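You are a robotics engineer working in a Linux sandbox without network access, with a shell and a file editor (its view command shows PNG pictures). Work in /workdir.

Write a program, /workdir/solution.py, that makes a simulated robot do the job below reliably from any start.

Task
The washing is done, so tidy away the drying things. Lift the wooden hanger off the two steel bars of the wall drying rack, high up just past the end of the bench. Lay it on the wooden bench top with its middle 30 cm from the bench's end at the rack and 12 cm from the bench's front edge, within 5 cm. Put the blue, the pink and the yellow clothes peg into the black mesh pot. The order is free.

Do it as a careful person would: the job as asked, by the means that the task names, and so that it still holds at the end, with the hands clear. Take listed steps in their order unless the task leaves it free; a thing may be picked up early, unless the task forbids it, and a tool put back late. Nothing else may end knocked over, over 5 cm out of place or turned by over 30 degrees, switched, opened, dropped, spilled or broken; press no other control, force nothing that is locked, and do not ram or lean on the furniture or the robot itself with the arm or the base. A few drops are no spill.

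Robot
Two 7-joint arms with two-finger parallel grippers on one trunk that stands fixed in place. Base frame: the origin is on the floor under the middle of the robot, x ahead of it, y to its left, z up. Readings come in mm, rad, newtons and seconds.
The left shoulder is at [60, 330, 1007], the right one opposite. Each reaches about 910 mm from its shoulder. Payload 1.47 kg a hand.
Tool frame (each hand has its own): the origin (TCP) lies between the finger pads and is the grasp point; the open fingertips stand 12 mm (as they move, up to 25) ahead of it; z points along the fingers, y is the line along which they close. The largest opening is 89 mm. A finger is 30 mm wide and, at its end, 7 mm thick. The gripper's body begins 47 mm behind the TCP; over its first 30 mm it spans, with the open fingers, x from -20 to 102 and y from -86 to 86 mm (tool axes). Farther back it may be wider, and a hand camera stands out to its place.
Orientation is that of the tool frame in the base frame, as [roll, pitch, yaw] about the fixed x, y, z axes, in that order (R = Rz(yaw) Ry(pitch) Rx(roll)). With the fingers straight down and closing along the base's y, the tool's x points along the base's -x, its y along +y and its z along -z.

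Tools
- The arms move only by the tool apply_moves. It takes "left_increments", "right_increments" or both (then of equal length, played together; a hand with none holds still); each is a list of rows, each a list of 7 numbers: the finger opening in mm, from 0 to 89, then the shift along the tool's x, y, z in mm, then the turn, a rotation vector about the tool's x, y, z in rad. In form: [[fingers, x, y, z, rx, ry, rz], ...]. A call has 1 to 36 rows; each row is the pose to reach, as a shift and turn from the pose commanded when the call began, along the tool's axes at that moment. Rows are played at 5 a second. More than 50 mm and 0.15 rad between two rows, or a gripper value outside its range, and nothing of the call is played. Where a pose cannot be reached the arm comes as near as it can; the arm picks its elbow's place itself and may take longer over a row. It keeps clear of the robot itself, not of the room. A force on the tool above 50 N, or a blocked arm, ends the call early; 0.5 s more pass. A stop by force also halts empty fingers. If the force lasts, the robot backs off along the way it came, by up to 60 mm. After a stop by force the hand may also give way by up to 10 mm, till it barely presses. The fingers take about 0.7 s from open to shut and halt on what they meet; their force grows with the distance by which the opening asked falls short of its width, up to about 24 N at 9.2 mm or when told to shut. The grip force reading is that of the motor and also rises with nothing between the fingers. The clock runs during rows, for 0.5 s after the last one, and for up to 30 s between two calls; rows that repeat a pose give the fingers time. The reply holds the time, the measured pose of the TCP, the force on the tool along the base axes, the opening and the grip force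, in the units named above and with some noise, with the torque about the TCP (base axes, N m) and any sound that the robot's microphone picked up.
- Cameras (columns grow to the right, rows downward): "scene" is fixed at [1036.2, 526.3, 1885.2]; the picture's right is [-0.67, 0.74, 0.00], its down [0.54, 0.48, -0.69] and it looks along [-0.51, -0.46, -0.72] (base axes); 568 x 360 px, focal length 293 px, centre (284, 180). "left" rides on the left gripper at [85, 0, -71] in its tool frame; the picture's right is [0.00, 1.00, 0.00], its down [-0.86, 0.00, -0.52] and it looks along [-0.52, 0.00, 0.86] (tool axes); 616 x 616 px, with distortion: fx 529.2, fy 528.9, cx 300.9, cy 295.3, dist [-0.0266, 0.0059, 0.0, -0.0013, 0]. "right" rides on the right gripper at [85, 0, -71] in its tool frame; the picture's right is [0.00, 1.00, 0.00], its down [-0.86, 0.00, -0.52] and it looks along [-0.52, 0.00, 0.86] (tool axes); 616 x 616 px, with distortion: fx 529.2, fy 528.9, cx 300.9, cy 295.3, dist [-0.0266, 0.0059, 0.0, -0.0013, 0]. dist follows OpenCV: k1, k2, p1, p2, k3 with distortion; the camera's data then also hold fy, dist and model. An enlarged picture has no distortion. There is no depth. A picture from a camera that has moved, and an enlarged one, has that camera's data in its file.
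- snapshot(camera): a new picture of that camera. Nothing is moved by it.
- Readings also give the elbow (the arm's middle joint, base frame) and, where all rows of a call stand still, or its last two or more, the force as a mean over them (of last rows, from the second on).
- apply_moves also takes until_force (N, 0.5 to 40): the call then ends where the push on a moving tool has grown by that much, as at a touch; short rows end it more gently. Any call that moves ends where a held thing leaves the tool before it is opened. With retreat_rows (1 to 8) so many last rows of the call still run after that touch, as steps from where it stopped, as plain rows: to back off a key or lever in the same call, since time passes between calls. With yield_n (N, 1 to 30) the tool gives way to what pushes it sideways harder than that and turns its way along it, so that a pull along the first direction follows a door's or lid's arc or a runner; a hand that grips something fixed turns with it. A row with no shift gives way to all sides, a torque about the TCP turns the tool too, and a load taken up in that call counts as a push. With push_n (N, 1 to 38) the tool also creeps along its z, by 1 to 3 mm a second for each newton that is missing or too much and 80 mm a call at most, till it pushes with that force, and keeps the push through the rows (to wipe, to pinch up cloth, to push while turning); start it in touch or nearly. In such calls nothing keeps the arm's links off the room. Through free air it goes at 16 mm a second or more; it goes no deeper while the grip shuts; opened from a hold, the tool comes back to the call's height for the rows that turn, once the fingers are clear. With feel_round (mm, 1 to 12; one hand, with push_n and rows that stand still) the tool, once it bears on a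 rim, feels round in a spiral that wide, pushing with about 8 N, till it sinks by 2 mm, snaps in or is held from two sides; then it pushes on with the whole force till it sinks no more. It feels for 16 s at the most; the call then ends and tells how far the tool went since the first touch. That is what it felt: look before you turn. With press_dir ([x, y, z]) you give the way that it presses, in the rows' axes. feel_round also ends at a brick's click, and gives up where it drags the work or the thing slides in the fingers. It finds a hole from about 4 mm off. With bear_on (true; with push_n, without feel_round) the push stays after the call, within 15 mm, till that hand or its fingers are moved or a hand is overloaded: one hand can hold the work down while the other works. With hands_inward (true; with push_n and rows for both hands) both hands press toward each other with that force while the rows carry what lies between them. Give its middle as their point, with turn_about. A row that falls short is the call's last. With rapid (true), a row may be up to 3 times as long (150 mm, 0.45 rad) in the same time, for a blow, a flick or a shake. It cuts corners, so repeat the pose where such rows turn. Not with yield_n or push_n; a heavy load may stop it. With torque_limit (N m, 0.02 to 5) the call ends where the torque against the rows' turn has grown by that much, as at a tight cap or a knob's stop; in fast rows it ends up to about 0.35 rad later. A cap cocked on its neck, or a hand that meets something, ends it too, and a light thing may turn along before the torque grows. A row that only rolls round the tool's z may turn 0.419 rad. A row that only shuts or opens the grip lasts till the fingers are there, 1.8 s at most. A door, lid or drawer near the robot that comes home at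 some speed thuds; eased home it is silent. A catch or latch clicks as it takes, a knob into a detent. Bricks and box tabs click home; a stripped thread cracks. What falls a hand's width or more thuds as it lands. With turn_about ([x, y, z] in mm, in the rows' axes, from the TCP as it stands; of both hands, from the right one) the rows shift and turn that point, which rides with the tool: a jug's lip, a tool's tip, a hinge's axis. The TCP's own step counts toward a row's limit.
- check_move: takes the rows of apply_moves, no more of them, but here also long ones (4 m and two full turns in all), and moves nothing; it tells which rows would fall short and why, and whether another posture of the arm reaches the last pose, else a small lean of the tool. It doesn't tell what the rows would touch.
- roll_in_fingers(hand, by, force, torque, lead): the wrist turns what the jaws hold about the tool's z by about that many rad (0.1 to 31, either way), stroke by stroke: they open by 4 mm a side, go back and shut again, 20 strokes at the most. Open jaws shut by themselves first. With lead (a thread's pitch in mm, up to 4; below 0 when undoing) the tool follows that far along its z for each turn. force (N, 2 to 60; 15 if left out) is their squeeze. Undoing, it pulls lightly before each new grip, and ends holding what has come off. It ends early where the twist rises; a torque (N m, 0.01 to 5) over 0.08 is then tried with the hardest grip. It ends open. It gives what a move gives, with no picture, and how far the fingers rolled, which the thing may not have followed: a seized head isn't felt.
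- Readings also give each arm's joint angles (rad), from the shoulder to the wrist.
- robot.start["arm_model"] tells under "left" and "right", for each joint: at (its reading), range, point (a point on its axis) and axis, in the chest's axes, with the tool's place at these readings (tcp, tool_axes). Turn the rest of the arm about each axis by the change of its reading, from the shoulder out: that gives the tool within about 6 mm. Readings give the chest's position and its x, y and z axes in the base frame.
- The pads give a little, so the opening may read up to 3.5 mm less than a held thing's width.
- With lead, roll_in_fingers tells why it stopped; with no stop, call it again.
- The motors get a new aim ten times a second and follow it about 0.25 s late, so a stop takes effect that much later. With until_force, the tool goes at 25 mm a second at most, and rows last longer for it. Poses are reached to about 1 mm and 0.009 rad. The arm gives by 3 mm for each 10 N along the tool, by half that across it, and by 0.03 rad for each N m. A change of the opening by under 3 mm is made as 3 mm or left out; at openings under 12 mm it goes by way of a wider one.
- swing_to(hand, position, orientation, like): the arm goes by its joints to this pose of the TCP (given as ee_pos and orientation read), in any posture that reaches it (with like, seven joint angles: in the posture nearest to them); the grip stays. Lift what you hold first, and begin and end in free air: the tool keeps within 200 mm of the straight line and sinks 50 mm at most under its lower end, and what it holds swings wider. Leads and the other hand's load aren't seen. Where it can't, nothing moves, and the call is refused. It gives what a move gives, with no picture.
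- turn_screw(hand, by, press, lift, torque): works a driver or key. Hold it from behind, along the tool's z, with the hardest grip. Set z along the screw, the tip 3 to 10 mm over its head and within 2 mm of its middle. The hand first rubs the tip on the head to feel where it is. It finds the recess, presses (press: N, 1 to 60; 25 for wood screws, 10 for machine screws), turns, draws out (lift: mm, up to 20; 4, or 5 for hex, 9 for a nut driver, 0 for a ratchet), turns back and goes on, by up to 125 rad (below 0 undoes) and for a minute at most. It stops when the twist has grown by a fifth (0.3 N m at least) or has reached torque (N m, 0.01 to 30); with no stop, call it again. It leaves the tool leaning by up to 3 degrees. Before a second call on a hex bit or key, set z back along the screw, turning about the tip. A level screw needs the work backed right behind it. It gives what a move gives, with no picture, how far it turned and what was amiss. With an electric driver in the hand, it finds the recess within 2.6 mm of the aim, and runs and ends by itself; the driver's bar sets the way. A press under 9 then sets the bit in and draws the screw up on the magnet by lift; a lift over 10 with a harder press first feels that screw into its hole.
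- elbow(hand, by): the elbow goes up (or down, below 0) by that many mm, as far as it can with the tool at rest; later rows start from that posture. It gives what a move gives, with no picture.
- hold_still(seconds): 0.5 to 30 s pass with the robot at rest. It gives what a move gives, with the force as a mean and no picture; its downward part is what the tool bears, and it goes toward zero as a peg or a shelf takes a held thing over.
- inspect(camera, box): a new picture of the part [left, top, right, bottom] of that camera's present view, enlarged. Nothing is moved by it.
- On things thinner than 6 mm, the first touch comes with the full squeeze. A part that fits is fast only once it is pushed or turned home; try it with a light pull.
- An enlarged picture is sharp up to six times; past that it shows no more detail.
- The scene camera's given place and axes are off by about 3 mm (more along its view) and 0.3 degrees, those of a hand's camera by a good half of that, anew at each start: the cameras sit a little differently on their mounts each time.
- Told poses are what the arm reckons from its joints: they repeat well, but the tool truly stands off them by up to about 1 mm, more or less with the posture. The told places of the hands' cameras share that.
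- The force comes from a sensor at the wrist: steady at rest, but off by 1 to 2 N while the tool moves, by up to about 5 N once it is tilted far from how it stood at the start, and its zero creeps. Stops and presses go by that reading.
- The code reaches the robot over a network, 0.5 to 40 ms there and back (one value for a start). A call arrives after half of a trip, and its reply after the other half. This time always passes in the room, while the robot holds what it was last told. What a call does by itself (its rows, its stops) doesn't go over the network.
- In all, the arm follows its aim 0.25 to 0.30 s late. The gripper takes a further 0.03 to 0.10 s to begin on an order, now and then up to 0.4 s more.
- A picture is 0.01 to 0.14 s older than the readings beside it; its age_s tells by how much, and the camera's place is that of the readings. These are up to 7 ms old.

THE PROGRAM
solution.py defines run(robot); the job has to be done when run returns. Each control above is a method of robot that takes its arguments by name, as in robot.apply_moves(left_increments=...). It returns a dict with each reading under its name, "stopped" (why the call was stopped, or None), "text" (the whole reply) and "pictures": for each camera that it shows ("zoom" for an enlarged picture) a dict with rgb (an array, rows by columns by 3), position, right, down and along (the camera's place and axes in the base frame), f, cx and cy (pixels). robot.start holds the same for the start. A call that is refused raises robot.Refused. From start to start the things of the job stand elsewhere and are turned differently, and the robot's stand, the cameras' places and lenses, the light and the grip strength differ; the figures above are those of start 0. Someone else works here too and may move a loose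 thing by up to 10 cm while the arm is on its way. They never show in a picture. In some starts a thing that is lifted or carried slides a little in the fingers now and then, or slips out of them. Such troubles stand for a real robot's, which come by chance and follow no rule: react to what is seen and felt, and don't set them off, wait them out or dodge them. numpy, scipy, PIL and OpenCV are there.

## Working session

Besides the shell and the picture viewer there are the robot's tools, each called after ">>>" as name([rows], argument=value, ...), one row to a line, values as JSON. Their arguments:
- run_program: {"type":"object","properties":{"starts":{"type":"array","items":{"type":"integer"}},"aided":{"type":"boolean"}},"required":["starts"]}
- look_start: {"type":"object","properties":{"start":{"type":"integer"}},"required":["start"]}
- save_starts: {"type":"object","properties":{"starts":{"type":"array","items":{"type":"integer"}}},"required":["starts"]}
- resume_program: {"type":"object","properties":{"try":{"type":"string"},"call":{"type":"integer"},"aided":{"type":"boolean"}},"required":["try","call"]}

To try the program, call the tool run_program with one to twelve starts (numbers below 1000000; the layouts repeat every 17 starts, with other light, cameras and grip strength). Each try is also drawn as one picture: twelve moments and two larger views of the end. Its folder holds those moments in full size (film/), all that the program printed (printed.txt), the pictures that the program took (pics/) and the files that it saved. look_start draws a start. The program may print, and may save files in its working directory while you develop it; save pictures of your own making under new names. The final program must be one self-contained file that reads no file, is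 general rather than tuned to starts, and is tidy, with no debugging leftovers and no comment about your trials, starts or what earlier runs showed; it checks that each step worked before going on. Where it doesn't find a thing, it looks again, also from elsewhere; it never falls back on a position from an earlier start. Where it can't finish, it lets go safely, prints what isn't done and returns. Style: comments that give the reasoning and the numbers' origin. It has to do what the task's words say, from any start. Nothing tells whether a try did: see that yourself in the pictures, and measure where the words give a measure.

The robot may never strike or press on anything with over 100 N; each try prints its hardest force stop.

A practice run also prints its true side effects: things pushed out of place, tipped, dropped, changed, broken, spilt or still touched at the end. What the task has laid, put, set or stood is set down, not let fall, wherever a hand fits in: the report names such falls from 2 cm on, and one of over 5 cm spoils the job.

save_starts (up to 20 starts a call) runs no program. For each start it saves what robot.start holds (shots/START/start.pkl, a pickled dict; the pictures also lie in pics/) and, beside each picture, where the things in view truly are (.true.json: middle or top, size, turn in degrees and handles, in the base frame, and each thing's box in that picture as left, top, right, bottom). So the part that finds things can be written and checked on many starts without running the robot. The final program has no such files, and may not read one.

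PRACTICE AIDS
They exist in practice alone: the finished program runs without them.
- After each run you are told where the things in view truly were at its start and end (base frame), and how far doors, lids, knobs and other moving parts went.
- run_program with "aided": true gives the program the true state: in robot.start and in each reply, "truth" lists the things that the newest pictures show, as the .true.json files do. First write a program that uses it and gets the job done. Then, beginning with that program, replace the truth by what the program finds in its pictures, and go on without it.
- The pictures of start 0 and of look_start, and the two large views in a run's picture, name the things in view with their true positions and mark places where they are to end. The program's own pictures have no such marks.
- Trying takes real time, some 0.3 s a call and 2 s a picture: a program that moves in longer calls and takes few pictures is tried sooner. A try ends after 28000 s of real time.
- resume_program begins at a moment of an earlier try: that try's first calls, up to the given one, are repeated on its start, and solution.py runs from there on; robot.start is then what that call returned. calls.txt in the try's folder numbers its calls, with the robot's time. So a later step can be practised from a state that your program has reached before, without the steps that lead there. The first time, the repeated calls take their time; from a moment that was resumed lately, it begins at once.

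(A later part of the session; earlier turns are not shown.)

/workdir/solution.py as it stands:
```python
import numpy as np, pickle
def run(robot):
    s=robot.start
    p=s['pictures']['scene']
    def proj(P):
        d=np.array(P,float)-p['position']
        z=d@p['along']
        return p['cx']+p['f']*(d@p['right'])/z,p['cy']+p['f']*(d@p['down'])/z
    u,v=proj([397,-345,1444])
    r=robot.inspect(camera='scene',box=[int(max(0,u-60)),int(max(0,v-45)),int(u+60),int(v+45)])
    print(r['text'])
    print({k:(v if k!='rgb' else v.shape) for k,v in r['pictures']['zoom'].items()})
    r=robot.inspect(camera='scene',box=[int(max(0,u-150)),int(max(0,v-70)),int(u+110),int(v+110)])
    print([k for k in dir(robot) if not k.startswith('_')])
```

>>> run_program(starts=[0,8], aided=true)

```text
start 0: the program ran to its end; ended at 0 s after 2 calls; force stops 0; side effects: none; picture: runs/002_start0/film.png
truly, at the start (base frame, mm): clothes peg middle [563.0, 161.0, 855.0], turned -148.0 degrees; pen pot middle [663.0, 332.0, 899.0], turned 151.0 degrees; clothes peg middle [593.0, 233.0, 855.0], turned -39.0 degrees; clothes peg middle [540.0, 65.0, 855.0], turned -41.0 degrees; wooden hanger middle [397.0, -345.0, 1444.0], turned -45.0 degrees; folding bench right end top [576.0, 131.0, 850.0], turned -135.0 degrees; press heat dial middle [638.0, -239.0, 920.0], turned to 0.0 degrees (shut 0.0, open 210.0); press plug middle [822.0, -511.0, 1000.0], turned -135.0 degrees; press cord middle [795.0, -481.0, 883.0]
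truly, at the end (base frame, mm): clothes peg middle [563.0, 161.0, 855.0], turned -148.0 degrees; pen pot middle [663.0, 332.0, 899.0], turned 151.0 degrees; clothes peg middle [593.0, 233.0, 855.0], turned -39.0 degrees; clothes peg middle [540.0, 65.0, 855.0], turned -41.0 degrees; wooden hanger middle [397.0, -345.0, 1444.0], turned -45.0 degrees; folding bench right end top [576.0, 131.0, 850.0], turned -135.0 degrees; press heat dial middle [638.0, -239.0, 920.0], turned to 0.0 degrees (shut 0.0, open 210.0); press plug middle [822.0, -511.0, 1000.0], turned -135.0 degrees; press cord middle [795.0, -481.0, 883.0]
truly, parts that move: press heat dial turns from 0 (shut) to 210 (open) degrees: 0 at the start, 0 to 0 on the way, 0 at the end
4.00 times; it has an f, cx and cy of its own
{'position': array([1036.2,  526.3, 1885.2]), 'right': array([-0.6706,  0.7418,  0.    ]), 'down': array([ 0.5352,  0.4839, -0.6924]), 'along': array([-0.5136, -0.4643, -0.7215]), 'f': 1170.2, 'cx': 528.0, 'cy': 692.0, 'age_s': 0.123, 'rgb': (360, 568, 3)}
['Refused', 'start']

start 8: the program ran to its end; ended at 0 s after 2 calls; force stops 0; side effects: none; picture: runs/002_start8/film.png
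truly, at the start (base frame, mm): clothes peg middle [487.0, 87.0, 855.0], turned 123.0 degrees; pen pot middle [817.0, 253.0, 899.0], turned 122.0 degrees; clothes peg middle [641.0, 313.0, 855.0], turned -67.0 degrees; clothes peg middle [684.0, 206.0, 855.0], turned 74.0 degrees; wooden hanger middle [397.0, -345.0, 1444.0], turned -45.0 degrees; folding bench right end top [576.0, 131.0, 850.0], turned -135.0 degrees; press heat dial middle [638.0, -239.0, 920.0], turned to 0.0 degrees (shut 0.0, open 210.0); press cord middle [795.0, -481.0, 883.0]
truly, at the end (base frame, mm): clothes peg middle [487.0, 87.0, 855.0], turned 123.0 degrees; pen pot middle [817.0, 253.0, 899.0], turned 122.0 degrees; clothes peg middle [641.0, 313.0, 855.0], turned -67.0 degrees; clothes peg middle [684.0, 206.0, 855.0], turned 74.0 degrees; wooden hanger middle [397.0, -345.0, 1444.0], turned -45.0 degrees; folding bench right end top [576.0, 131.0, 850.0], turned -135.0 degrees; press heat dial middle [638.0, -239.0, 920.0], turned to 0.0 degrees (shut 0.0, open 210.0); press cord middle [795.0, -481.0, 883.0]
truly, parts that move: press heat dial turns from 0 (shut) to 210 (open) degrees: 0 at the start, 0 to 0 on the way, 0 at the end
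4.00 times; it has an f, cx and cy of its own
{'position': array([ 490.7,  670.2, 1989.3]), 'right': array([-0.9954, -0.0955,  0.    ]), 'down': array([-0.0729,  0.7597, -0.6461]), 'along': array([ 0.0617, -0.6432, -0.7632]), 'f': 1176.9, 'cx': 76.0, 'cy': 640.0, 'age_s': 0.096, 'rgb': (360, 568, 3)}
['Refused', 'start']
```

```bash
cd /workdir; ls -R runs/002_start0; cat runs/002_start0/calls.txt; python3 - <<'E'
import cv2,glob,numpy as np
a=[[cv2.resize(cv2.imread(f),None,fx=1.6,fy=1.6,interpolation=cv2.INTER_CUBIC) for f in sorted(glob.glob(f'runs/002_start{s}/pics/*zoom*.png'))] for s in (0,8)]
cv2.imwrite('pics/a.png',np.vstack([np.hstack(x) for x in a]))
E
```

```text
runs/002_start0:
calls.txt
film
film.png
pics
printed.txt
solution.py

runs/002_start0/film:
00_0s.png
01_0s.png
02_0s.png
03_0s.png
04_0s.png
05_0s.png
06_0s.png
07_0s.png
08_0s.png
09_0s.png
10_0s.png
11_0s.png

runs/002_start0/pics:
000_left.json
000_left.png
000_right.json
000_right.png
000_scene.json
000_scene.png
001_zoom.json
001_zoom.png
002_zoom.json
002_zoom.png
1 0.1 s inspect
2 0.1 s inspect
```

View /workdir/pics/a.png

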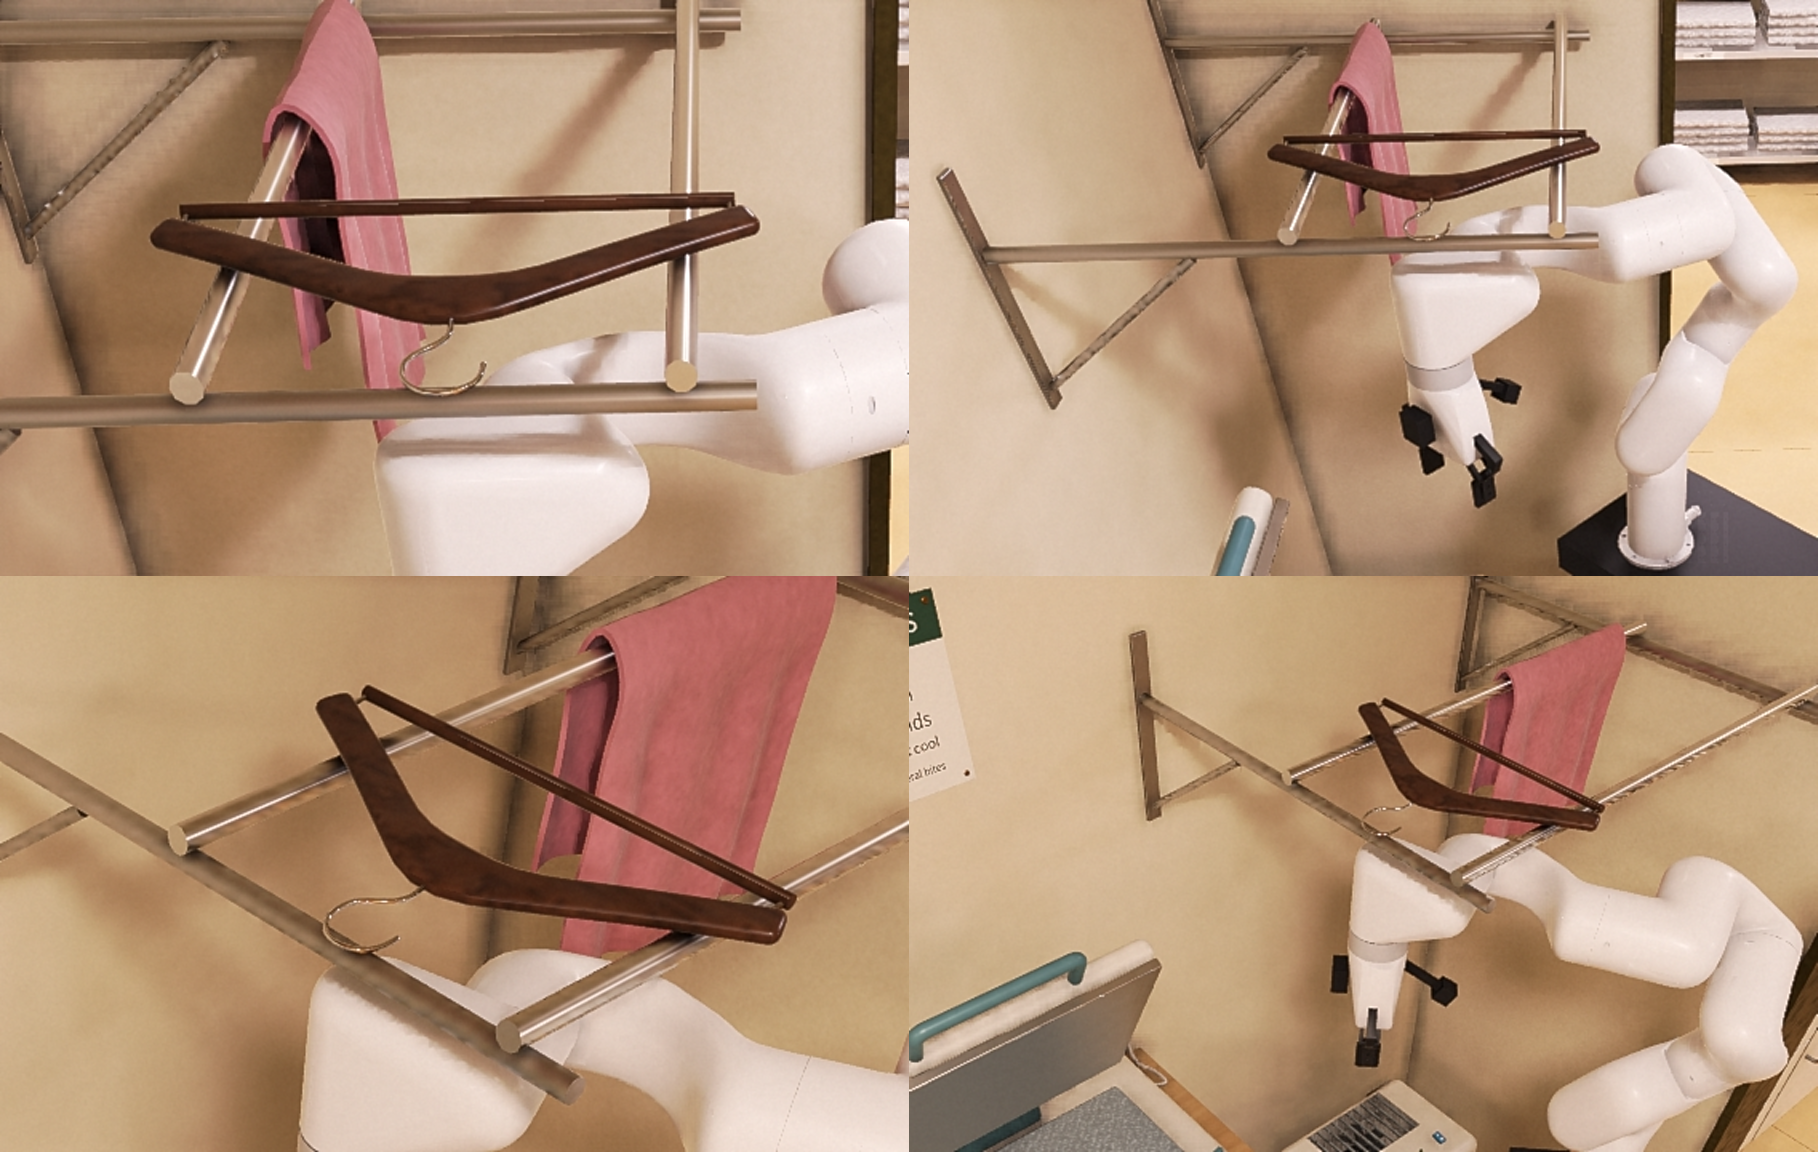

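View /workdir/runs/002_start0/film.png

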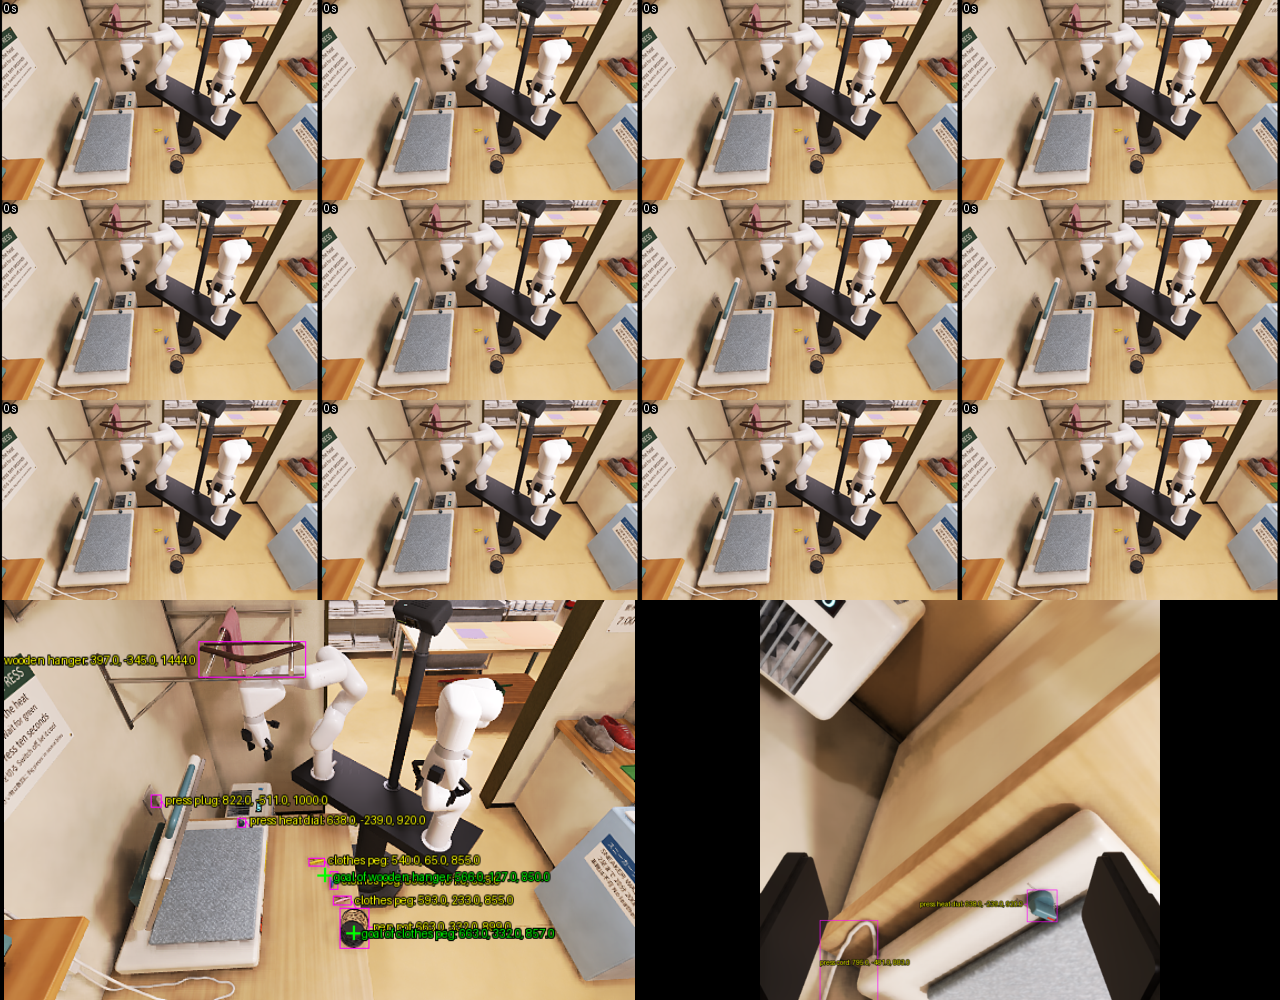

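```bash
cd /workdir; cat > geo.py <<'E'
import numpy as np, json, cv2
def cam(path):
    c=json.load(open(path)); 
    for k in ('position','right','down','along'): c[k]=np.array(c[k],float)
    return c
def ray(c,u,v):
    x=(u-c['cx'])/c['f']; y=(v-c['cy'])/c.get('fy',c['f'])
    if 'dist' in c:
        x,y=cv2.undistortPoints(np.array([[[x,y]]],float),np.eye(3),np.array(c['dist'],float))[0,0]
    d=c['along']+x*c['right']+y*c['down']; return d/np.linalg.norm(d)
def tri(obs):
    A=np.zeros((3,3));b=np.zeros(3)
    for c,u,v in obs:
        d=ray(c,u,v);M=np.eye(3)-np.outer(d,d);A+=M;b+=M@c['position']
    P=np.linalg.solve(A,b)
    e=[np.linalg.norm(np.cross(P-c['position'],ray(c,u,v))) for c,u,v in obs]
    return P,max(e)
def onz(c,u,v,z):
    d=ray(c,u,v);return c['position']+d*(z-c['position'][2])/d[2]
A=np.array([1,1,0])/2**.5;D=np.array([1,-1,0])/2**.5
def ad(P,C=(269,0)):
    q=np.array(P,float)-[C[0],C[1],0];return np.array([q@A,q@D,q[2]]).round(1)
E
python3 - <<'E'
from geo import *
c0=cam('runs/002_start0/pics/001_zoom.json');c8=cam('runs/002_start8/pics/001_zoom.json')
pts={'nearbar':((681,377),(508,460)),'farbar':((186,388),(178,262)),'bracket':((756,394),(575,514)),'hookbase':((451,319),(423,312)),'hooktip':((484,363),(398,362)),'neartip':((750,217),(780,349)),'fartip':((158,234),(333,124)),'tb near':((733,199),(792,325)),'tb far':((181,212),(367,116))}
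for k,(a,b) in pts.items():
    P,e=tri([(c0,a[0]/1.6,a[1]/1.6),(c8,b[0]/1.6,b[1]/1.6)]);print(k,P.round(),ad(P),round(e,1))
c0=cam('runs/002_start0/pics/002_zoom.json');c8=cam('runs/002_start8/pics/002_zoom.json')
pts={'wall bracket':((990,255),(1143,703)),'brace top':((1190,263),(1238,765)),'brace bot':((1055,390),(1155,805)),'farbar far end':((1375,20),(1645,627)),'towel top':((1345,85),(1505,672)),'press handle end':((1245,520),(1077,960)),'lid corner':((1262,492),(1145,945))}
for k,(a,b) in pts.items():
    P,e=tri([(c0,(a[0]-909)/1.6,a[1]/1.6),(c8,(b[0]-909)/1.6,(b[1]-576)/1.6)]);print(k,P.round(),ad(P),round(e,1))
import json
for i in range(17):
    t=json.load(open(f'shots/{i}/pics/000_scene.true.json'))['things']
    b=[x for x in t if 'bench' in x['name']][0]['top'];C=(b[0]-307,b[1]-131)
    print(i,C,[(x['name'][:3],*ad(x['centre'],C)[:2].round().astype(int).tolist()) for x in t if x['name'] in('clothes peg','pen pot')])
E
```

```text
nearbar [ 374. -191. 1436.] [ -61.2  209.3 1436. ] 1.7
farbar [ 558. -376. 1436.] [ -61.8  470.6 1436.2] 2.1
bracket [ 338. -171. 1420.] [ -72.1  169.6 1420.2] 1.4
hookbase [ 417. -328. 1440.] [-127.6  336.4 1440.4] 1.0
hooktip [ 430. -286. 1433.] [ -88.8  316.2 1433. ] 1.3
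neartip [ 230. -278. 1456.] [-223.9  169.3 1456.1] 1.7
fartip [ 473. -523. 1453.] [-226.   514.  1453.2] 2.6
tb near [ 222. -300. 1458.] [-245.8  178.9 1458.1] 1.5
tb far [ 452. -528. 1458.] [-243.8  502.6 1457.8] 1.8
wall bracket [ 760. -580. 1422.] [ -62.5  757.3 1421.9] 0.0
brace top [ 624. -459. 1405.] [ -74.   575.6 1405. ] 1.5
brace bot [ 759. -590. 1270.] [ -70.8  763.4 1269.7] 4.3
farbar far end [  83. -856. 1435.] [-736.8  474.3 1434.9] 0.3
towel top [ 300. -628. 1455.] [-421.5  465.9 1455.5] 3.2
press handle end [ 771. -170. 1326.] [ 235.1  474.9 1325.9] 0.8
lid corner [ 715. -256. 1281.] [ 134.3  495.9 1281. ] 3.2
0 (269.0, 0.0) [('clo', 322, 94), ('pen', 513, 44), ('clo', 394, 64), ('clo', 238, 146)]
1 (305.0, 35.0) [('clo', 322, 66), ('pen', 505, 95), ('clo', 242, 111), ('clo', 178, 181)]
2 (269.0, 0.0) [('clo', 185, 77), ('pen', 513, 101), ('clo', 165, 194), ('clo', 435, 221)]
3 (269.0, 0.0) [('clo', 264, 223), ('pen', 508, 216), ('clo', 344, 62), ('clo', 132, 211)]
4 (269.0, 0.0) [('clo', 504, 54), ('pen', 484, 175), ('clo', 311, 72), ('clo', 331, 132)]
5 (305.0, 35.0) [('clo', 227, 172), ('pen', 563, 58), ('clo', 482, 206), ('clo', 108, 32)]
6 (234.0, -36.0) [('clo', 440, 184), ('pen', 555, 159), ('clo', 388, 78), ('clo', 160, 108)]
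7 (234.0, -36.0) [('clo', 280, 195), ('pen', 532, 203), ('clo', 472, 53), ('clo', 173, 71)]
8 (269.0, 0.0) [('clo', 216, 93), ('pen', 566, 209), ('clo', 484, 42), ('clo', 439, 148)]
9 (234.0, -36.0) [('clo', 596, 59), ('pen', 534, 182), ('clo', 373, 152), ('clo', 492, 28)]
10 (269.0, 0.0) [('clo', 561, 33), ('pen', 479, 155), ('clo', 158, 54), ('clo', 391, 93)]
11 (269.0, 0.0) [('clo', 312, 133), ('pen', 501, 154), ('clo', 428, 55), ('clo', 168, 168)]
12 (269.0, 0.0) [('clo', 235, 17), ('pen', 489, 112), ('clo', 191, 134), ('clo', 254, 221)]
13 (234.0, -36.0) [('clo', 209, 89), ('pen', 582, 54), ('clo', 268, 168), ('clo', 458, 140)]
14 (234.0, -36.0) [('clo', 242, 76), ('pen', 570, 85), ('clo', 319, 29), ('clo', 451, 209)]
15 (269.0, 0.0) [('clo', 192, 135), ('pen', 511, 104), ('clo', 368, 218), ('clo', 88, 28)]
16 (269.0, -71.0) [('clo', 361, 40), ('pen', 596, 52), ('clo', 210, 224), ('clo', 171, 141)]
```

```bash
cd /workdir
cat > lib0.py <<'E'
import numpy as np, pickle, time
from scipy.spatial.transform import Rotation as Rot
def unit(v): v=np.asarray(v,float); return v/np.linalg.norm(v)
def rv(v): return Rot.from_rotvec(v).as_matrix()
A=unit([1,1,0]);D=unit([1,-1,0]);Z=np.array([0,0,1.])
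def tool(z,x):
    z=unit(z);x=np.asarray(x,float);x=unit(x-z*(x@z));return np.column_stack([x,np.cross(z,x),z])
def tilted(az,tilt):
    h=np.array([np.cos(np.radians(az)),np.sin(np.radians(az)),0]);t=np.radians(tilt)
    return tool(h*np.sin(t)-Z*np.cos(t),h*np.cos(t)+Z*np.sin(t))
class Kin:
    def __init__(s,start,hand):
        m=start['arm_model'][hand];c=np.array(start['chest position']);s.q0=np.array(m['at']);s.rng=np.array(m['range'])
        s.p=np.array(m['point'])+c;s.ax=np.array([unit(a) for a in m['axis']]);s.tcp=np.array(m['tcp'])+c;s.R=np.array(m['tool_axes']).T
    def fk(s,q):
        R=np.eye(3);t=np.zeros(3);P=[];X=[]
        Rs=Rot.from_rotvec(s.ax*(q-s.q0)[:,None]).as_matrix()
        for i in range(7):
            P.append(R@s.p[i]+t);X.append(R@s.ax[i])
            t=t+R@(s.p[i]-Rs[i]@s.p[i]);R=R@Rs[i]
        return R@s.tcp+t,R@s.R,np.array(P),np.array(X)
    def ik(s,p,R,q,n=100):
        q=np.array(q,float)
        for _ in range(n):
            t,Q,P,X=s.fk(q)
            e=np.r_[(p-t)/300,Rot.from_matrix(R@Q.T).as_rotvec()]
            if np.abs(e).max()<1e-3: return q
            J=np.vstack([np.cross(X,t-P).T/300,X.T])
            dq=J.T@np.linalg.solve(J@J.T+1e-3*np.eye(6),e)
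            q=np.clip(q+dq*min(1,.3/np.abs(dq).max()),s.rng[:,0]+.03,s.rng[:,1]-.03)
        return None
class Arm:
    def __init__(s,robot,hand):
        s.r=robot;s.h=hand;s.kin=Kin(robot.start,hand);s.take(robot.start);s.g=89. if s.open>85 else 0.
    def take(s,r):
        h=s.h;s.last=r;s.p=np.array(r[h+'_ee_pos'],float);s.R=Rot.from_euler('xyz',r[h+'_orientation']).as_matrix();s.q=np.array(r[h+'_joint angles']);s.open=r[h+'_opening']
    def log(s,tag):
        r=s.last;h=s.h
        print(tag,h,'t',r['time_s'],s.p,'q',s.q.round(2),'el',r[h+'_elbow'],'F',r[h+'_force'],'op',s.open,r[h+'_grip_force'],r['stopped'])
    def move(s,p=None,R=None,g=None,step=30,rot=.1,hold=0,**kw):
        p=s.p if p is None else np.array(p,float);R=s.R if R is None else R
        if g is not None:s.g=float(g)
        for _ in range(5):
            d=s.R.T@(p-s.p);w=Rot.from_matrix(s.R.T@R).as_rotvec()
            n=int(max(1,np.ceil(np.linalg.norm(d)/step),np.ceil(np.linalg.norm(w)/rot)))
            rows=[[s.g,*(d*k/n),*(w*k/n)] for k in range(1,n+1)];rows+=[rows[-1]]*hold
            qp=s.q
            for row in rows[:36]:
                if qp is not None: qp=s.kin.ik(s.p+s.R@row[1:4],s.R@rv(row[4:]),qp)
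            s.take(s.r.apply_moves(**{s.h+'_increments':[[float(x) for x in r] for r in rows[:36]]},**kw));s.log('move')
            print('     minnorm',None if qp is None else qp.round(2))
            if len(rows)<=36 or s.last['stopped']:break
        return s.last
    def swing(s,p,R,like=None):
        kw={} if like is None else {'like':[float(x) for x in like]}
        s.take(s.r.swing_to(hand=s.h,position=[float(x) for x in p],orientation=[float(x) for x in Rot.from_matrix(R).as_euler('xyz')],**kw));s.log('swing')
def proj(p,P):
    d=np.array(P,float)-p['position'];z=d@p['along']
    return p['cx']+p['f']*(d@p['right'])/z,p['cy']+p['f']*(d@p['down'])/z
def zoom(robot,P,w,camname='scene',pic=None):
    pic=pic or robot.start['pictures'][camname];u,v=proj(pic,P);H,W=pic['rgb'].shape[:2];h=w*H/W
    u=np.clip(u,w,W-w);v=np.clip(v,h,H-h)
    return robot.inspect(camera=camname,box=[int(u-w),int(v-h),int(u+w),int(v+h)])['pictures']['zoom']
def B(a,d,z,C=(269,0)): return np.array([C[0],C[1],0.])+a*A+d*D+z*Z
E
python3 - <<'E'
from lib0 import *
from geo import ad
s=pickle.load(open('shots/0/start.pkl','rb'))
k=Kin(s,'right')
print(k.fk(k.q0)[:2])
print(k.fk(np.zeros(7)))
rng=np.random.default_rng(0)
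for name,p,R in [('grasp',B(-160,295,1455),tilted(-20,48)),('lift',B(-160,295,1505),tilted(-20,48)),('place',B(270,100,865),tilted(65,48))]:
    print(name)
    sols=[]
    for i in range(40):
        q=k.ik(p,R,rng.uniform(k.rng[:,0],k.rng[:,1]))
        if q is not None: sols.append(q)
    for q in sorted(sols,key=lambda q:q[0])[::2]:
        P=k.fk(q)[2]
        print(q.round(2),'el',ad(P[3]),'wr',ad(P[4]))
E
```

```text
(array([ 433.7, -330.4, 1096.1]), array([[-1.e+00,  3.e-04, -1.e-04],
       [ 3.e-04,  1.e+00,  0.e+00],
       [ 1.e-04,  0.e+00, -1.e+00]]))
(array([ -41.09438952, -330.13023877, 1889.36400473]), array([[-1.00000002e+00, -4.88312085e-05, -2.26178087e-04],
       [ 4.88552021e-05, -1.00000004e+00, -1.06047215e-04],
       [-2.26172917e-04, -1.06088266e-04,  9.99999974e-01]]), array([[  60.        , -330.1       , 1007.1       ],
       [  60.        , -330.1       , 1007.1       ],
       [  59.96698308, -330.14021782, 1300.10170186],
       [ 112.49599668, -330.08803534, 1300.09907356],
       [  34.9421267 , -330.14847645, 1642.58833412],
       [  34.9421267 , -330.14847645, 1642.58833412],
       [ -41.07548804, -330.11434767, 1739.56400676]]), array([[ 0.00000000e+00,  0.00000000e+00,  1.00000000e+00],
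       [ 5.98494013e-05,  9.99999998e-01,  0.00000000e+00],
       [-1.18424327e-04, -1.11023434e-05,  9.99999993e-01],
       [ 5.13995864e-05,  9.99999998e-01,  4.39583121e-05],
       [-2.03949544e-04, -8.06195977e-05,  9.99999976e-01],
       [ 8.48871769e-05,  9.99999994e-01,  7.18070156e-05],
       [-2.26178086e-04, -1.06047214e-04,  9.99999969e-01]]))
grasp
[-2.6  -0.93 -0.13  1.32  1.97  2.62 -0.43] el [-182.9  128.2 1224.9] wr [-228.2   73.5 1568.8]
[-0.83  0.72  2.92  1.31 -1.85  2.55  0.88] el [-376.3  241.  1260.9] wr [-304.4  124.4 1584.3]
[-0.57 -0.66  0.3   1.41  0.11  1.53  0.14] el [-395.8  -54.3 1269.4] wr [-268.2   87.5 1564.2]
[ 0.59  0.93  3.02  1.31  1.9   2.58 -0.45] el [-180.4  119.1 1224.2] wr [-226.8   72.8 1569.2]
[ 2.15  0.75 -2.81  1.39  0.44  1.6  -0.08] el [-330.1  -69.8 1255.7] wr [-253.5   80.2 1563.8]
[ 2.45  0.68 -2.83  1.41  0.2   1.54  0.07] el [-378.1  -61.5 1265.8] wr [-264.1   85.2 1563.8]
lift
[-2.9  -0.67 -0.23  1.01  2.68  2.68 -0.04] el [-254.7  148.9 1269. ] wr [-256.6   81.6 1613.6]
[-1.19 -0.56  0.39  1.    0.52  1.79 -0.06] el [-318.   -12.2 1281. ] wr [-254.7   80.7 1613.7]
[-0.93 -0.51  0.4   1.02  0.31  1.73  0.04] el [-346.2  -11.7 1286.2] wr [-262.2   84.  1613.5]
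[-0.02 -0.38  0.21  1.02 -0.33  1.74  0.37] el [-415.2   34.4 1298.4] wr [-282.5   97.5 1617.3]
[0.05 0.64 2.89 1.03 3.02 2.72 0.14] el [-272.7  166.8 1272.1] wr [-268.2   87.5 1614.2]
[ 0.61  0.7   3.02  0.95  2.07  2.52 -0.26] el [-234.8  105.3 1265.5] wr [-240.8   76.  1615.4]
[ 0.77 -0.35 -0.07  0.98 -0.77  1.89  0.56] el [-431.5   88.3 1300.5] wr [-292.4  106.9 1622.3]
[ 1.15 -0.36 -0.19  0.96 -0.99  1.99  0.63] el [-428.6  114.  1299.6] wr [-295.5  110.5 1624.5]
[ 1.36 -0.37 -0.24  0.95 -1.12  2.06  0.66] el [-423.8  128.3 1298.6] wr [-296.9  112.2 1625.6]
[ 1.56 -0.39 -0.28  0.94 -1.25  2.13  0.69] el [-417.2  141.  1297.3] wr [-297.9  113.5 1626.5]
[ 2.47  0.46 -2.77  1.03  0.1   1.71  0.14] el [-371.9   -3.  1291.1] wr [-268.7   87.8 1614.3]
[ 3.02  0.39 -2.9   1.02 -0.27  1.73  0.34] el [-410.4   27.9 1297.7] wr [-280.7   96.  1616.8]
place
[-2.56 -0.65  3.02  1.77 -1.53 -0.52  1.1 ] el [-168.7  136.4 1209.3] wr [  99.4  234.6 1004.8]
[-2.48 -0.66  2.92  1.77 -1.49 -0.56  1.11] el [-164.9  124.5 1207.9] wr [ 100.   234.5 1005.3]
[-1.44 -0.87  1.97  1.96  2.01  0.86 -1.73] el [-198.2  -71.9 1181.1] wr [  79.4   89.5 1039. ]
[-1.3  -1.72  1.47  2.05  2.47  1.5  -1.3 ] el [-192.5 -141.4  969. ] wr [  59.6   98.7 1014.9]
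[-0.5   2.03  1.76  1.99 -2.14  1.1   0.27] el [-255.8  327.1  886.4] wr [ 58.5 198.5 975.9]
[ 0.08  0.78  0.75  1.54  3.02 -0.25  2.59] el [-180.4  208.4 1189.3] wr [ 152.   185.5 1078.2]
[ 0.9   0.72 -0.54  1.76 -1.39 -0.72  1.17] el [-152.2   85.2 1197.3] wr [ 102.6  235.2 1007.9]
[ 2.64 -1.99 -1.4   1.99 -2.13  1.07  0.28] el [-256.   331.2  894.8] wr [ 59.1 199.5 976.2]
```

```bash
cd /workdir; cat > exp1.py <<'E'
def run(robot):
    L=Arm(robot,'left');R=Arm(robot,'right')
    def T(r): 
        print([ (t['name'],t.get('centre')) for t in r.get('truth',{}).get('things',[])] if isinstance(r.get('truth'),dict) else r.get('truth'))
    print(robot.start['truth'])
    # left overview
    L.move([450,300,1300],tilted(90,0))
    print(L.last.keys(), L.last['pictures'].keys(), L.last['text'])
    L.move([520,200,1300],tilted(-10,31))
    robot.snapshot(camera='left')
    L.move([470,100,1300],tilted(-30,31))
    robot.snapshot(camera='left')
    L.move([600,150,1100],tilted(-20,31))
    robot.snapshot(camera='left')
    L.move([500,150,1100],tilted(20,0))
    zoom(robot,[500,150,1170],70)
    L.move(R=tilted(110,0))
    zoom(robot,[500,150,1170],70)
    L.move(g=15,hold=3)
    zoom(robot,[500,150,1170],70)
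    L.move(R=tilted(20,0))
    zoom(robot,[500,150,1170],70)
    L.move([350,500,1200],tilted(60,0),g=89)
    R.move(B(-117,350,1050))
    R.move(B(60,60,1080))
    R.move(R=tilted(110,0))
    R.move(B(100,0,1150),tilted(45,30))
    R.move(B(0,-40,1350),tilted(45,48))
    R.move(B(-60,-40,1520),tilted(50,55))
    robot.snapshot(camera='scene')
    S=np.array([60,-330,0.]);p0=R.p.copy();R0=R.R.copy()
    for a in (20,40,60):
        Q=rv([0,0,-np.radians(a)]);R.move(S+Q@(p0-S),Q@R0)
        robot.snapshot(camera='right')
    robot.snapshot(camera='scene')
E
cat lib0.py exp1.py > solution.py
```

```text
(no output)
```

>>> run_program(starts=[0], aided=true)

```text
start 0: the program ran to its end; ended at 40 s after 30 calls; force stops 0; side effects: none; picture: runs/003_start0/film.png
truly, at the start (base frame, mm): clothes peg middle [563.0, 161.0, 855.0], turned -148.0 degrees; pen pot middle [663.0, 332.0, 899.0], turned 151.0 degrees; clothes peg middle [593.0, 233.0, 855.0], turned -39.0 degrees; clothes peg middle [540.0, 65.0, 855.0], turned -41.0 degrees; wooden hanger middle [397.0, -345.0, 1444.0], turned -45.0 degrees; folding bench right end top [576.0, 131.0, 850.0], turned -135.0 degrees; press heat dial middle [638.0, -239.0, 920.0], turned to 0.0 degrees (shut 0.0, open 210.0); press plug middle [822.0, -511.0, 1000.0], turned -135.0 degrees; press cord middle [795.0, -481.0, 883.0]
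truly, at the end (base frame, mm): clothes peg middle [563.0, 161.0, 855.0], turned -148.0 degrees; pen pot middle [663.0, 332.0, 899.0], turned 151.0 degrees; clothes peg middle [593.0, 233.0, 855.0], turned -39.0 degrees; clothes peg middle [540.0, 65.0, 855.0], turned -41.0 degrees; wooden hanger middle [397.0, -345.0, 1444.0], turned -45.0 degrees; folding bench right end top [576.0, 131.0, 850.0], turned -135.0 degrees; press heat dial middle [638.0, -239.0, 920.0], turned to 0.0 degrees (shut 0.0, open 210.0); press plug middle [822.0, -511.0, 1000.0], turned -135.0 degrees; press cord middle [795.0, -481.0, 883.0]
truly, parts that move: press heat dial turns from 0 (shut) to 210 (open) degrees: 0 at the start, 0 to 0 on the way, 0 at the end; press head turns from 0 (shut) to 62 (open) degrees: 61.9 at the start, 61.9 to 61.9 on the way, 61.9 at the end
0 None
     minnorm [-0.22 -0.01  0.61  1.66  0.    1.48  0.73]
move left t 18.1 [ 499.   150.1 1100.3] q [-0.19 -0.01  0.57  1.67  0.01  1.48  2.3 ] el [105.0, 310.0, 1301.0] F [0.4, 0.0, 0.0] op 88.8 0.0 None
     minnorm [-0.22 -0.01  0.6   1.67  0.01  1.48  2.3 ]
move left t 20.1 [ 499.1  150.2 1100.3] q [-0.19 -0.01  0.57  1.67  0.01  1.48  2.3 ] el [105.0, 310.0, 1301.0] F [0.3, -0.1, 0.0] op 14.9 0.0 None
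     minnorm [-0.19 -0.01  0.57  1.67  0.01  1.48  2.3 ]
move left t 23.8 [ 499.1  150.2 1100.2] q [-0.16 -0.    0.55  1.66  0.    1.48  0.74] el [107.0, 309.9, 1300.1] F [0.2, 0.2, -0.2] op 14.9 0.1 None
     minnorm [-0.18 -0.01  0.57  1.67  0.    1.48  0.73]
move left t 27.2 [ 350.1  500.4 1199.8] q [-0.61 -0.38  0.05  1.73  0.02  1.78  0.49] el [12.8, 295.1, 1298.9] F [0.2, -0.1, -0.2] op 88.8 0.1 None
     minnorm [-0.53 -0.37 -0.    1.73 -0.    1.78  0.52]
move right t 28.2 [ 433.8 -329.5 1050.3] q [-1.   -0.55  0.78  2.14  0.38  1.42  2.78] el [25.9, -206.9, 1276.1] F [0.1, 0.4, -0.1] op 88.8 0.2 None
     minnorm [-1.01 -0.56  0.78  2.14  0.39  1.42  2.78]
move right t 31.2 [ 3.5440e+02 -2.0000e-01  1.0797e+03] q [-1.31 -1.41  0.83  1.72  1.22  2.25  3.06] el [24.0, -45.8, 1089.8] F [0.0, -0.3, -0.1] op 88.8 0.0 None
     minnorm None
move right t 32.1 [ 3.5420e+02 -4.0000e-01  1.0783e+03] q [-1.65 -1.67  0.5   1.7   1.53  2.64  3.06] el [107.1, -37.0, 1023.1] F [-0.3, 0.1, 0.2] op 88.8 0.1 None
     minnorm None
move right t 32.9 [ 3.5400e+02 -4.0000e-01  1.0784e+03] q [-1.65 -1.67  0.5   1.7   1.53  2.64  3.06] el [106.9, -36.9, 1024.0] F [0.0, 0.1, -0.1] op 88.8 0.1 None
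     minnorm None
move right t 33.7 [ 3.5410e+02 -4.0000e-01  1.0784e+03] q [-1.65 -1.67  0.5   1.7   1.53  2.64  3.06] el [106.9, -36.9, 1024.0] F [0.0, 0.2, 0.0] op 88.8 0.0 None
     minnorm None
move right t 34.4 [ 3.5330e+02 -9.0000e-01  1.0783e+03] q [-1.64 -1.67  0.5   1.7   1.53  2.65  3.06] el [106.8, -37.1, 1023.0] F [-0.1, 0.2, 0.0] op 88.8 0.0 None
     minnorm None
move right t 36.2 [ 446.6 -121.8 1078.5] q [-1.95 -1.64  0.55  1.7   1.48  2.6   3.06] el [194.0, -65.1, 1030.0] F [-0.3, 0.3, 0.6] op 88.8 0.0 None
     minnorm None
move right t 38.0 [ 496.9 -265.9 1078.5] q [-2.3  -1.64  0.55  1.7   1.5   2.6   3.06] el [276.9, -127.9, 1030.0] F [0.1, 0.2, 0.0] op 88.8 0.1 None
     minnorm None
move right t 39.8 [ 492.3 -419.5 1078.5] q [-2.64 -1.64  0.56  1.71  1.48  2.59  3.06] el [332.0, -212.0, 1031.0] F [-0.2, 0.6, 0.0] op 88.8 0.1 None
     minnorm None
```

```bash
cd /workdir; cut -c1-260 runs/003_start0/printed.txt | head -42; ls runs/003_start0/pics/*.png; cat runs/003_start0/calls.txt | head -30 | tr '\n' ';'
cat > mont.py <<'E'
import cv2,sys,numpy as np
def mont(files,out,cols,scale=1.):
    ims=[cv2.imread(f) if isinstance(f,str) else f for f in files]
    ims=[cv2.resize(i,None,fx=scale,fy=scale,interpolation=cv2.INTER_AREA if scale<1 else cv2.INTER_CUBIC) for i in ims]
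    h=max(i.shape[0] for i in ims);w=max(i.shape[1] for i in ims)
    rows=-(-len(ims)//cols);M=np.zeros((rows*h,cols*w,3),np.uint8)
    for k,i in enumerate(ims):
        y,x=k//cols*h,k%cols*w;M[y:y+i.shape[0],x:x+i.shape[1]]=i
        if isinstance(files[k],str):
            t=files[k].replace('runs/','').replace('/pics','').replace('.png','')[-28:]
            cv2.putText(M,t,(x+3,y+12),0,.4,(0,0,0),3);cv2.putText(M,t,(x+3,y+12),0,.4,(255,255,255),1)
    cv2.imwrite(out,M)
if __name__=='__main__': mont(sys.argv[3:],'/workdir/pics/m.png',int(sys.argv[1]),float(sys.argv[2]))
E
```

```text
[{'name': 'clothes peg', 'centre': [563.0, 161.0, 855.0], 'size': [60.0, 28.0, 11.0], 'yaw': -148.0, 'tilt': 0, 'foot_top_z': [850.0, 861.0]}, {'name': 'pen pot', 'centre': [663.0, 332.0, 899.0], 'size': [80.0, 80.0, 98.0], 'yaw': 151.0, 'tilt': 0, 'foot_top_z
move left t 3.8 [ 450.   299.5 1300.4] q [-0.47  0.06  0.6   0.95 -0.04  2.14  1.68] el [128.1, 331.2, 1297.0] F [0.0, -0.2, 0.1] op 88.8 0.1 None
     minnorm [-0.48  0.07  0.62  0.95 -0.05  2.14  1.68]
dict_keys(['stopped', 'text', 'time_s', 'left_ee_pos', 'left_orientation', 'left_force', 'left_moment', 'left_opening', 'left_grip_force', 'left_joint angles', 'left_elbow', 'right_ee_pos', 'right_orientation', 'right_force', 'right_moment', 'right_opening', '
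left_ee_pos: [450.0, 299.5, 1300.4]
left_orientation: [3.138, 0.002, 1.574]
left_force: [0.0, -0.2, 0.1]
left_moment: [0.03, 0.0, 0.0]
left_opening: 88.8
left_grip_force: 0.1
left_joint angles: [-0.468, 0.063, 0.597, 0.948, -0.04, 2.138, 1.682]
left_elbow: [128.1, 331.2, 1297.0]
right_ee_pos: [433.5, -330.4, 1095.9]
right_orientation: [-3.141, 0.0, -3.141]
right_force: [-0.1, -0.1, -0.1]
right_moment: [0.01, -0.01, 0.0]
right_opening: 88.8
right_grip_force: 0.1
right_joint angles: [-1.021, -0.536, 0.754, 2.005, 0.358, 1.546, 2.793]
right_elbow: [29.9, -212.0, 1277.9]
left joints allow a turn about the tool's z of: [4.712, -1.396]
chest position: [-0.0, -0.1, 1007.1]
chest axes: [[1.0, 0.0, 0.0], [0.0, 1.0, 0.0], [0.0, 0.0, 1.0]]
move left t 8.1 [ 519.5  199.7 1299.6] q [-0.25 -0.28  0.42  1.54  0.11  1.32  0.01] el [32.0, 300.9, 1302.1] F [-0.3, -0.1, 0.0] op 88.8 0.0 None
     minnorm [-0.29 -0.29  0.44  1.54  0.12  1.32  0.  ]
move left t 9.5 [ 470.2  100.5 1299.7] q [-0.16 -0.33  0.48  1.56  0.25  1.34 -0.18] el [14.9, 298.0, 1299.0] F [-0.4, -0.6, -0.3] op 88.8 0.0 None
     minnorm [-0.13 -0.32  0.46  1.56  0.24  1.33 -0.17]
move left t 11.9 [ 601.1  148.3 1100.2] q [-0.22 -0.1   0.52  1.96  0.11  0.72 -0.1 ] el [83.1, 308.0, 1303.1] F [-0.5, -0.5, 0.0] op 88.8 0.0 None
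     minnorm [-0.25 -0.1   0.54  1.97  0.11  0.72 -0.11]
move left t 14.3 [ 498.8  150.4 1099.9] q [-0.21 -0.01  0.6   1.67  0.    1.48  0.74] el [105.9, 309.9, 1300.0] F [0.1, -0.4, -0.2] op 88.8 0.0 None
     minnorm [-0.22 -0.01  0.61  1.66  0.    1.48  0.73]
move left t 18.1 [ 499.   150.1 1100.3] q [-0.19 -0.01  0.57  1.67  0.01  1.48  2.3 ] el [105.0, 310.0, 1301.0] F [0.4, 0.0, 0.0] op 88.8 0.0 None
     minnorm [-0.22 -0.01  0.6   1.67  0.01  1.48  2.3 ]
move left t 20.1 [ 499.1  150.2 1100.3] q [-0.19 -0.01  0.57  1.67  0.01  1.48  2.3 ] el [105.0, 310.0, 1301.0] F [0.3, -0.1, 0.0] op 14.9 0.0 None
     minnorm [-0.19 -0.01  0.57  1.67  0.01  1.48  2.3 ]
move left t 23.8 [ 499.1  150.2 1100.2] q [-0.16 -0.    0.55  1.66  0.    1.48  0.74] el [107.0, 309.9, 1300.1] F [0.2, 0.2, -0.2] op 14.9 0.1 None
     minnorm [-0.18 -0.01  0.57  1.67  0.    1.48  0.73]
move left t 27.2 [ 350.1  500.4 1199.8] q [-0.61 -0.38  0.05  1.73  0.02  1.78  0.49] el [12.8, 295.1, 1298.9] F [0.2, -0.1, -0.2] op 88.8 0.1 None
     minnorm [-0.53 -0.37 -0.    1.73 -0.    1.78  0.52]
move right t 28.2 [ 433.8 -329.5 1050.3] q [-1.   -0.55  0.78  2.14  0.38  1.42  2.78] el [25.9, -206.9, 1276.1] F [0.1, 0.4, -0.1] op 88.8 0.2 None
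     minnorm [-1.01 -0.56  0.78  2.14  0.39  1.42  2.78]
move right t 31.2 [ 3.5440e+02 -2.0000e-01  1.0797e+03] q [-1.31 -1.41  0.83  1.72  1.22  2.25  3.06] el [24.0, -45.8, 1089.8] F [0.0, -0.3, -0.1] op 88.8 0.0 None
runs/003_start0/pics/000_left.png
runs/003_start0/pics/000_right.png
runs/003_start0/pics/000_scene.png
runs/003_start0/pics/004_left.png
runs/003_start0/pics/006_left.png
runs/003_start0/pics/008_left.png
runs/003_start0/pics/011_zoom.png
runs/003_start0/pics/013_zoom.png
runs/003_start0/pics/016_zoom.png
runs/003_start0/pics/018_zoom.png
runs/003_start0/pics/028_scene.png
runs/003_start0/pics/030_right.png
runs/003_start0/pics/032_right.png
runs/003_start0/pics/035_right.png
runs/003_start0/pics/036_scene.png
1 3.8 s apply_moves;2 8.1 s apply_moves;3 8.2 s snapshot;4 9.5 s apply_moves;5 9.6 s snapshot;6 11.9 s apply_moves;7 11.9 s snapshot;8 14.3 s apply_moves;9 14.3 s inspect;10 18.1 s apply_moves;11 18.1 s inspect;12 20.1 s apply_moves;13 20.1 s inspect;14 23.8 s apply_moves;15 23.9 s inspect;16 27.2 s apply_moves;17 28.2 s apply_moves;18 31.2 s apply_moves;19 32.1 s apply_moves;20 32.9 s apply_moves;21 33.7 s apply_moves;22 34.4 s apply_moves;23 34.5 s snapshot;24 36.2 s apply_moves;25 36.2 s snapshot;26 38.0 s apply_moves;27 38.0 s snapshot;28 39.8 s apply_moves;29 39.9 s snapshot;30 39.9 s snapshot;
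```

```bash
cd /workdir; python3 mont.py 3 1 runs/003_start0/pics/00[468]_left.png; cp pics/m.png pics/a.png; python3 mont.py 2 1.3 runs/003_start0/pics/*zoom.png
```

```text
(no output)
```

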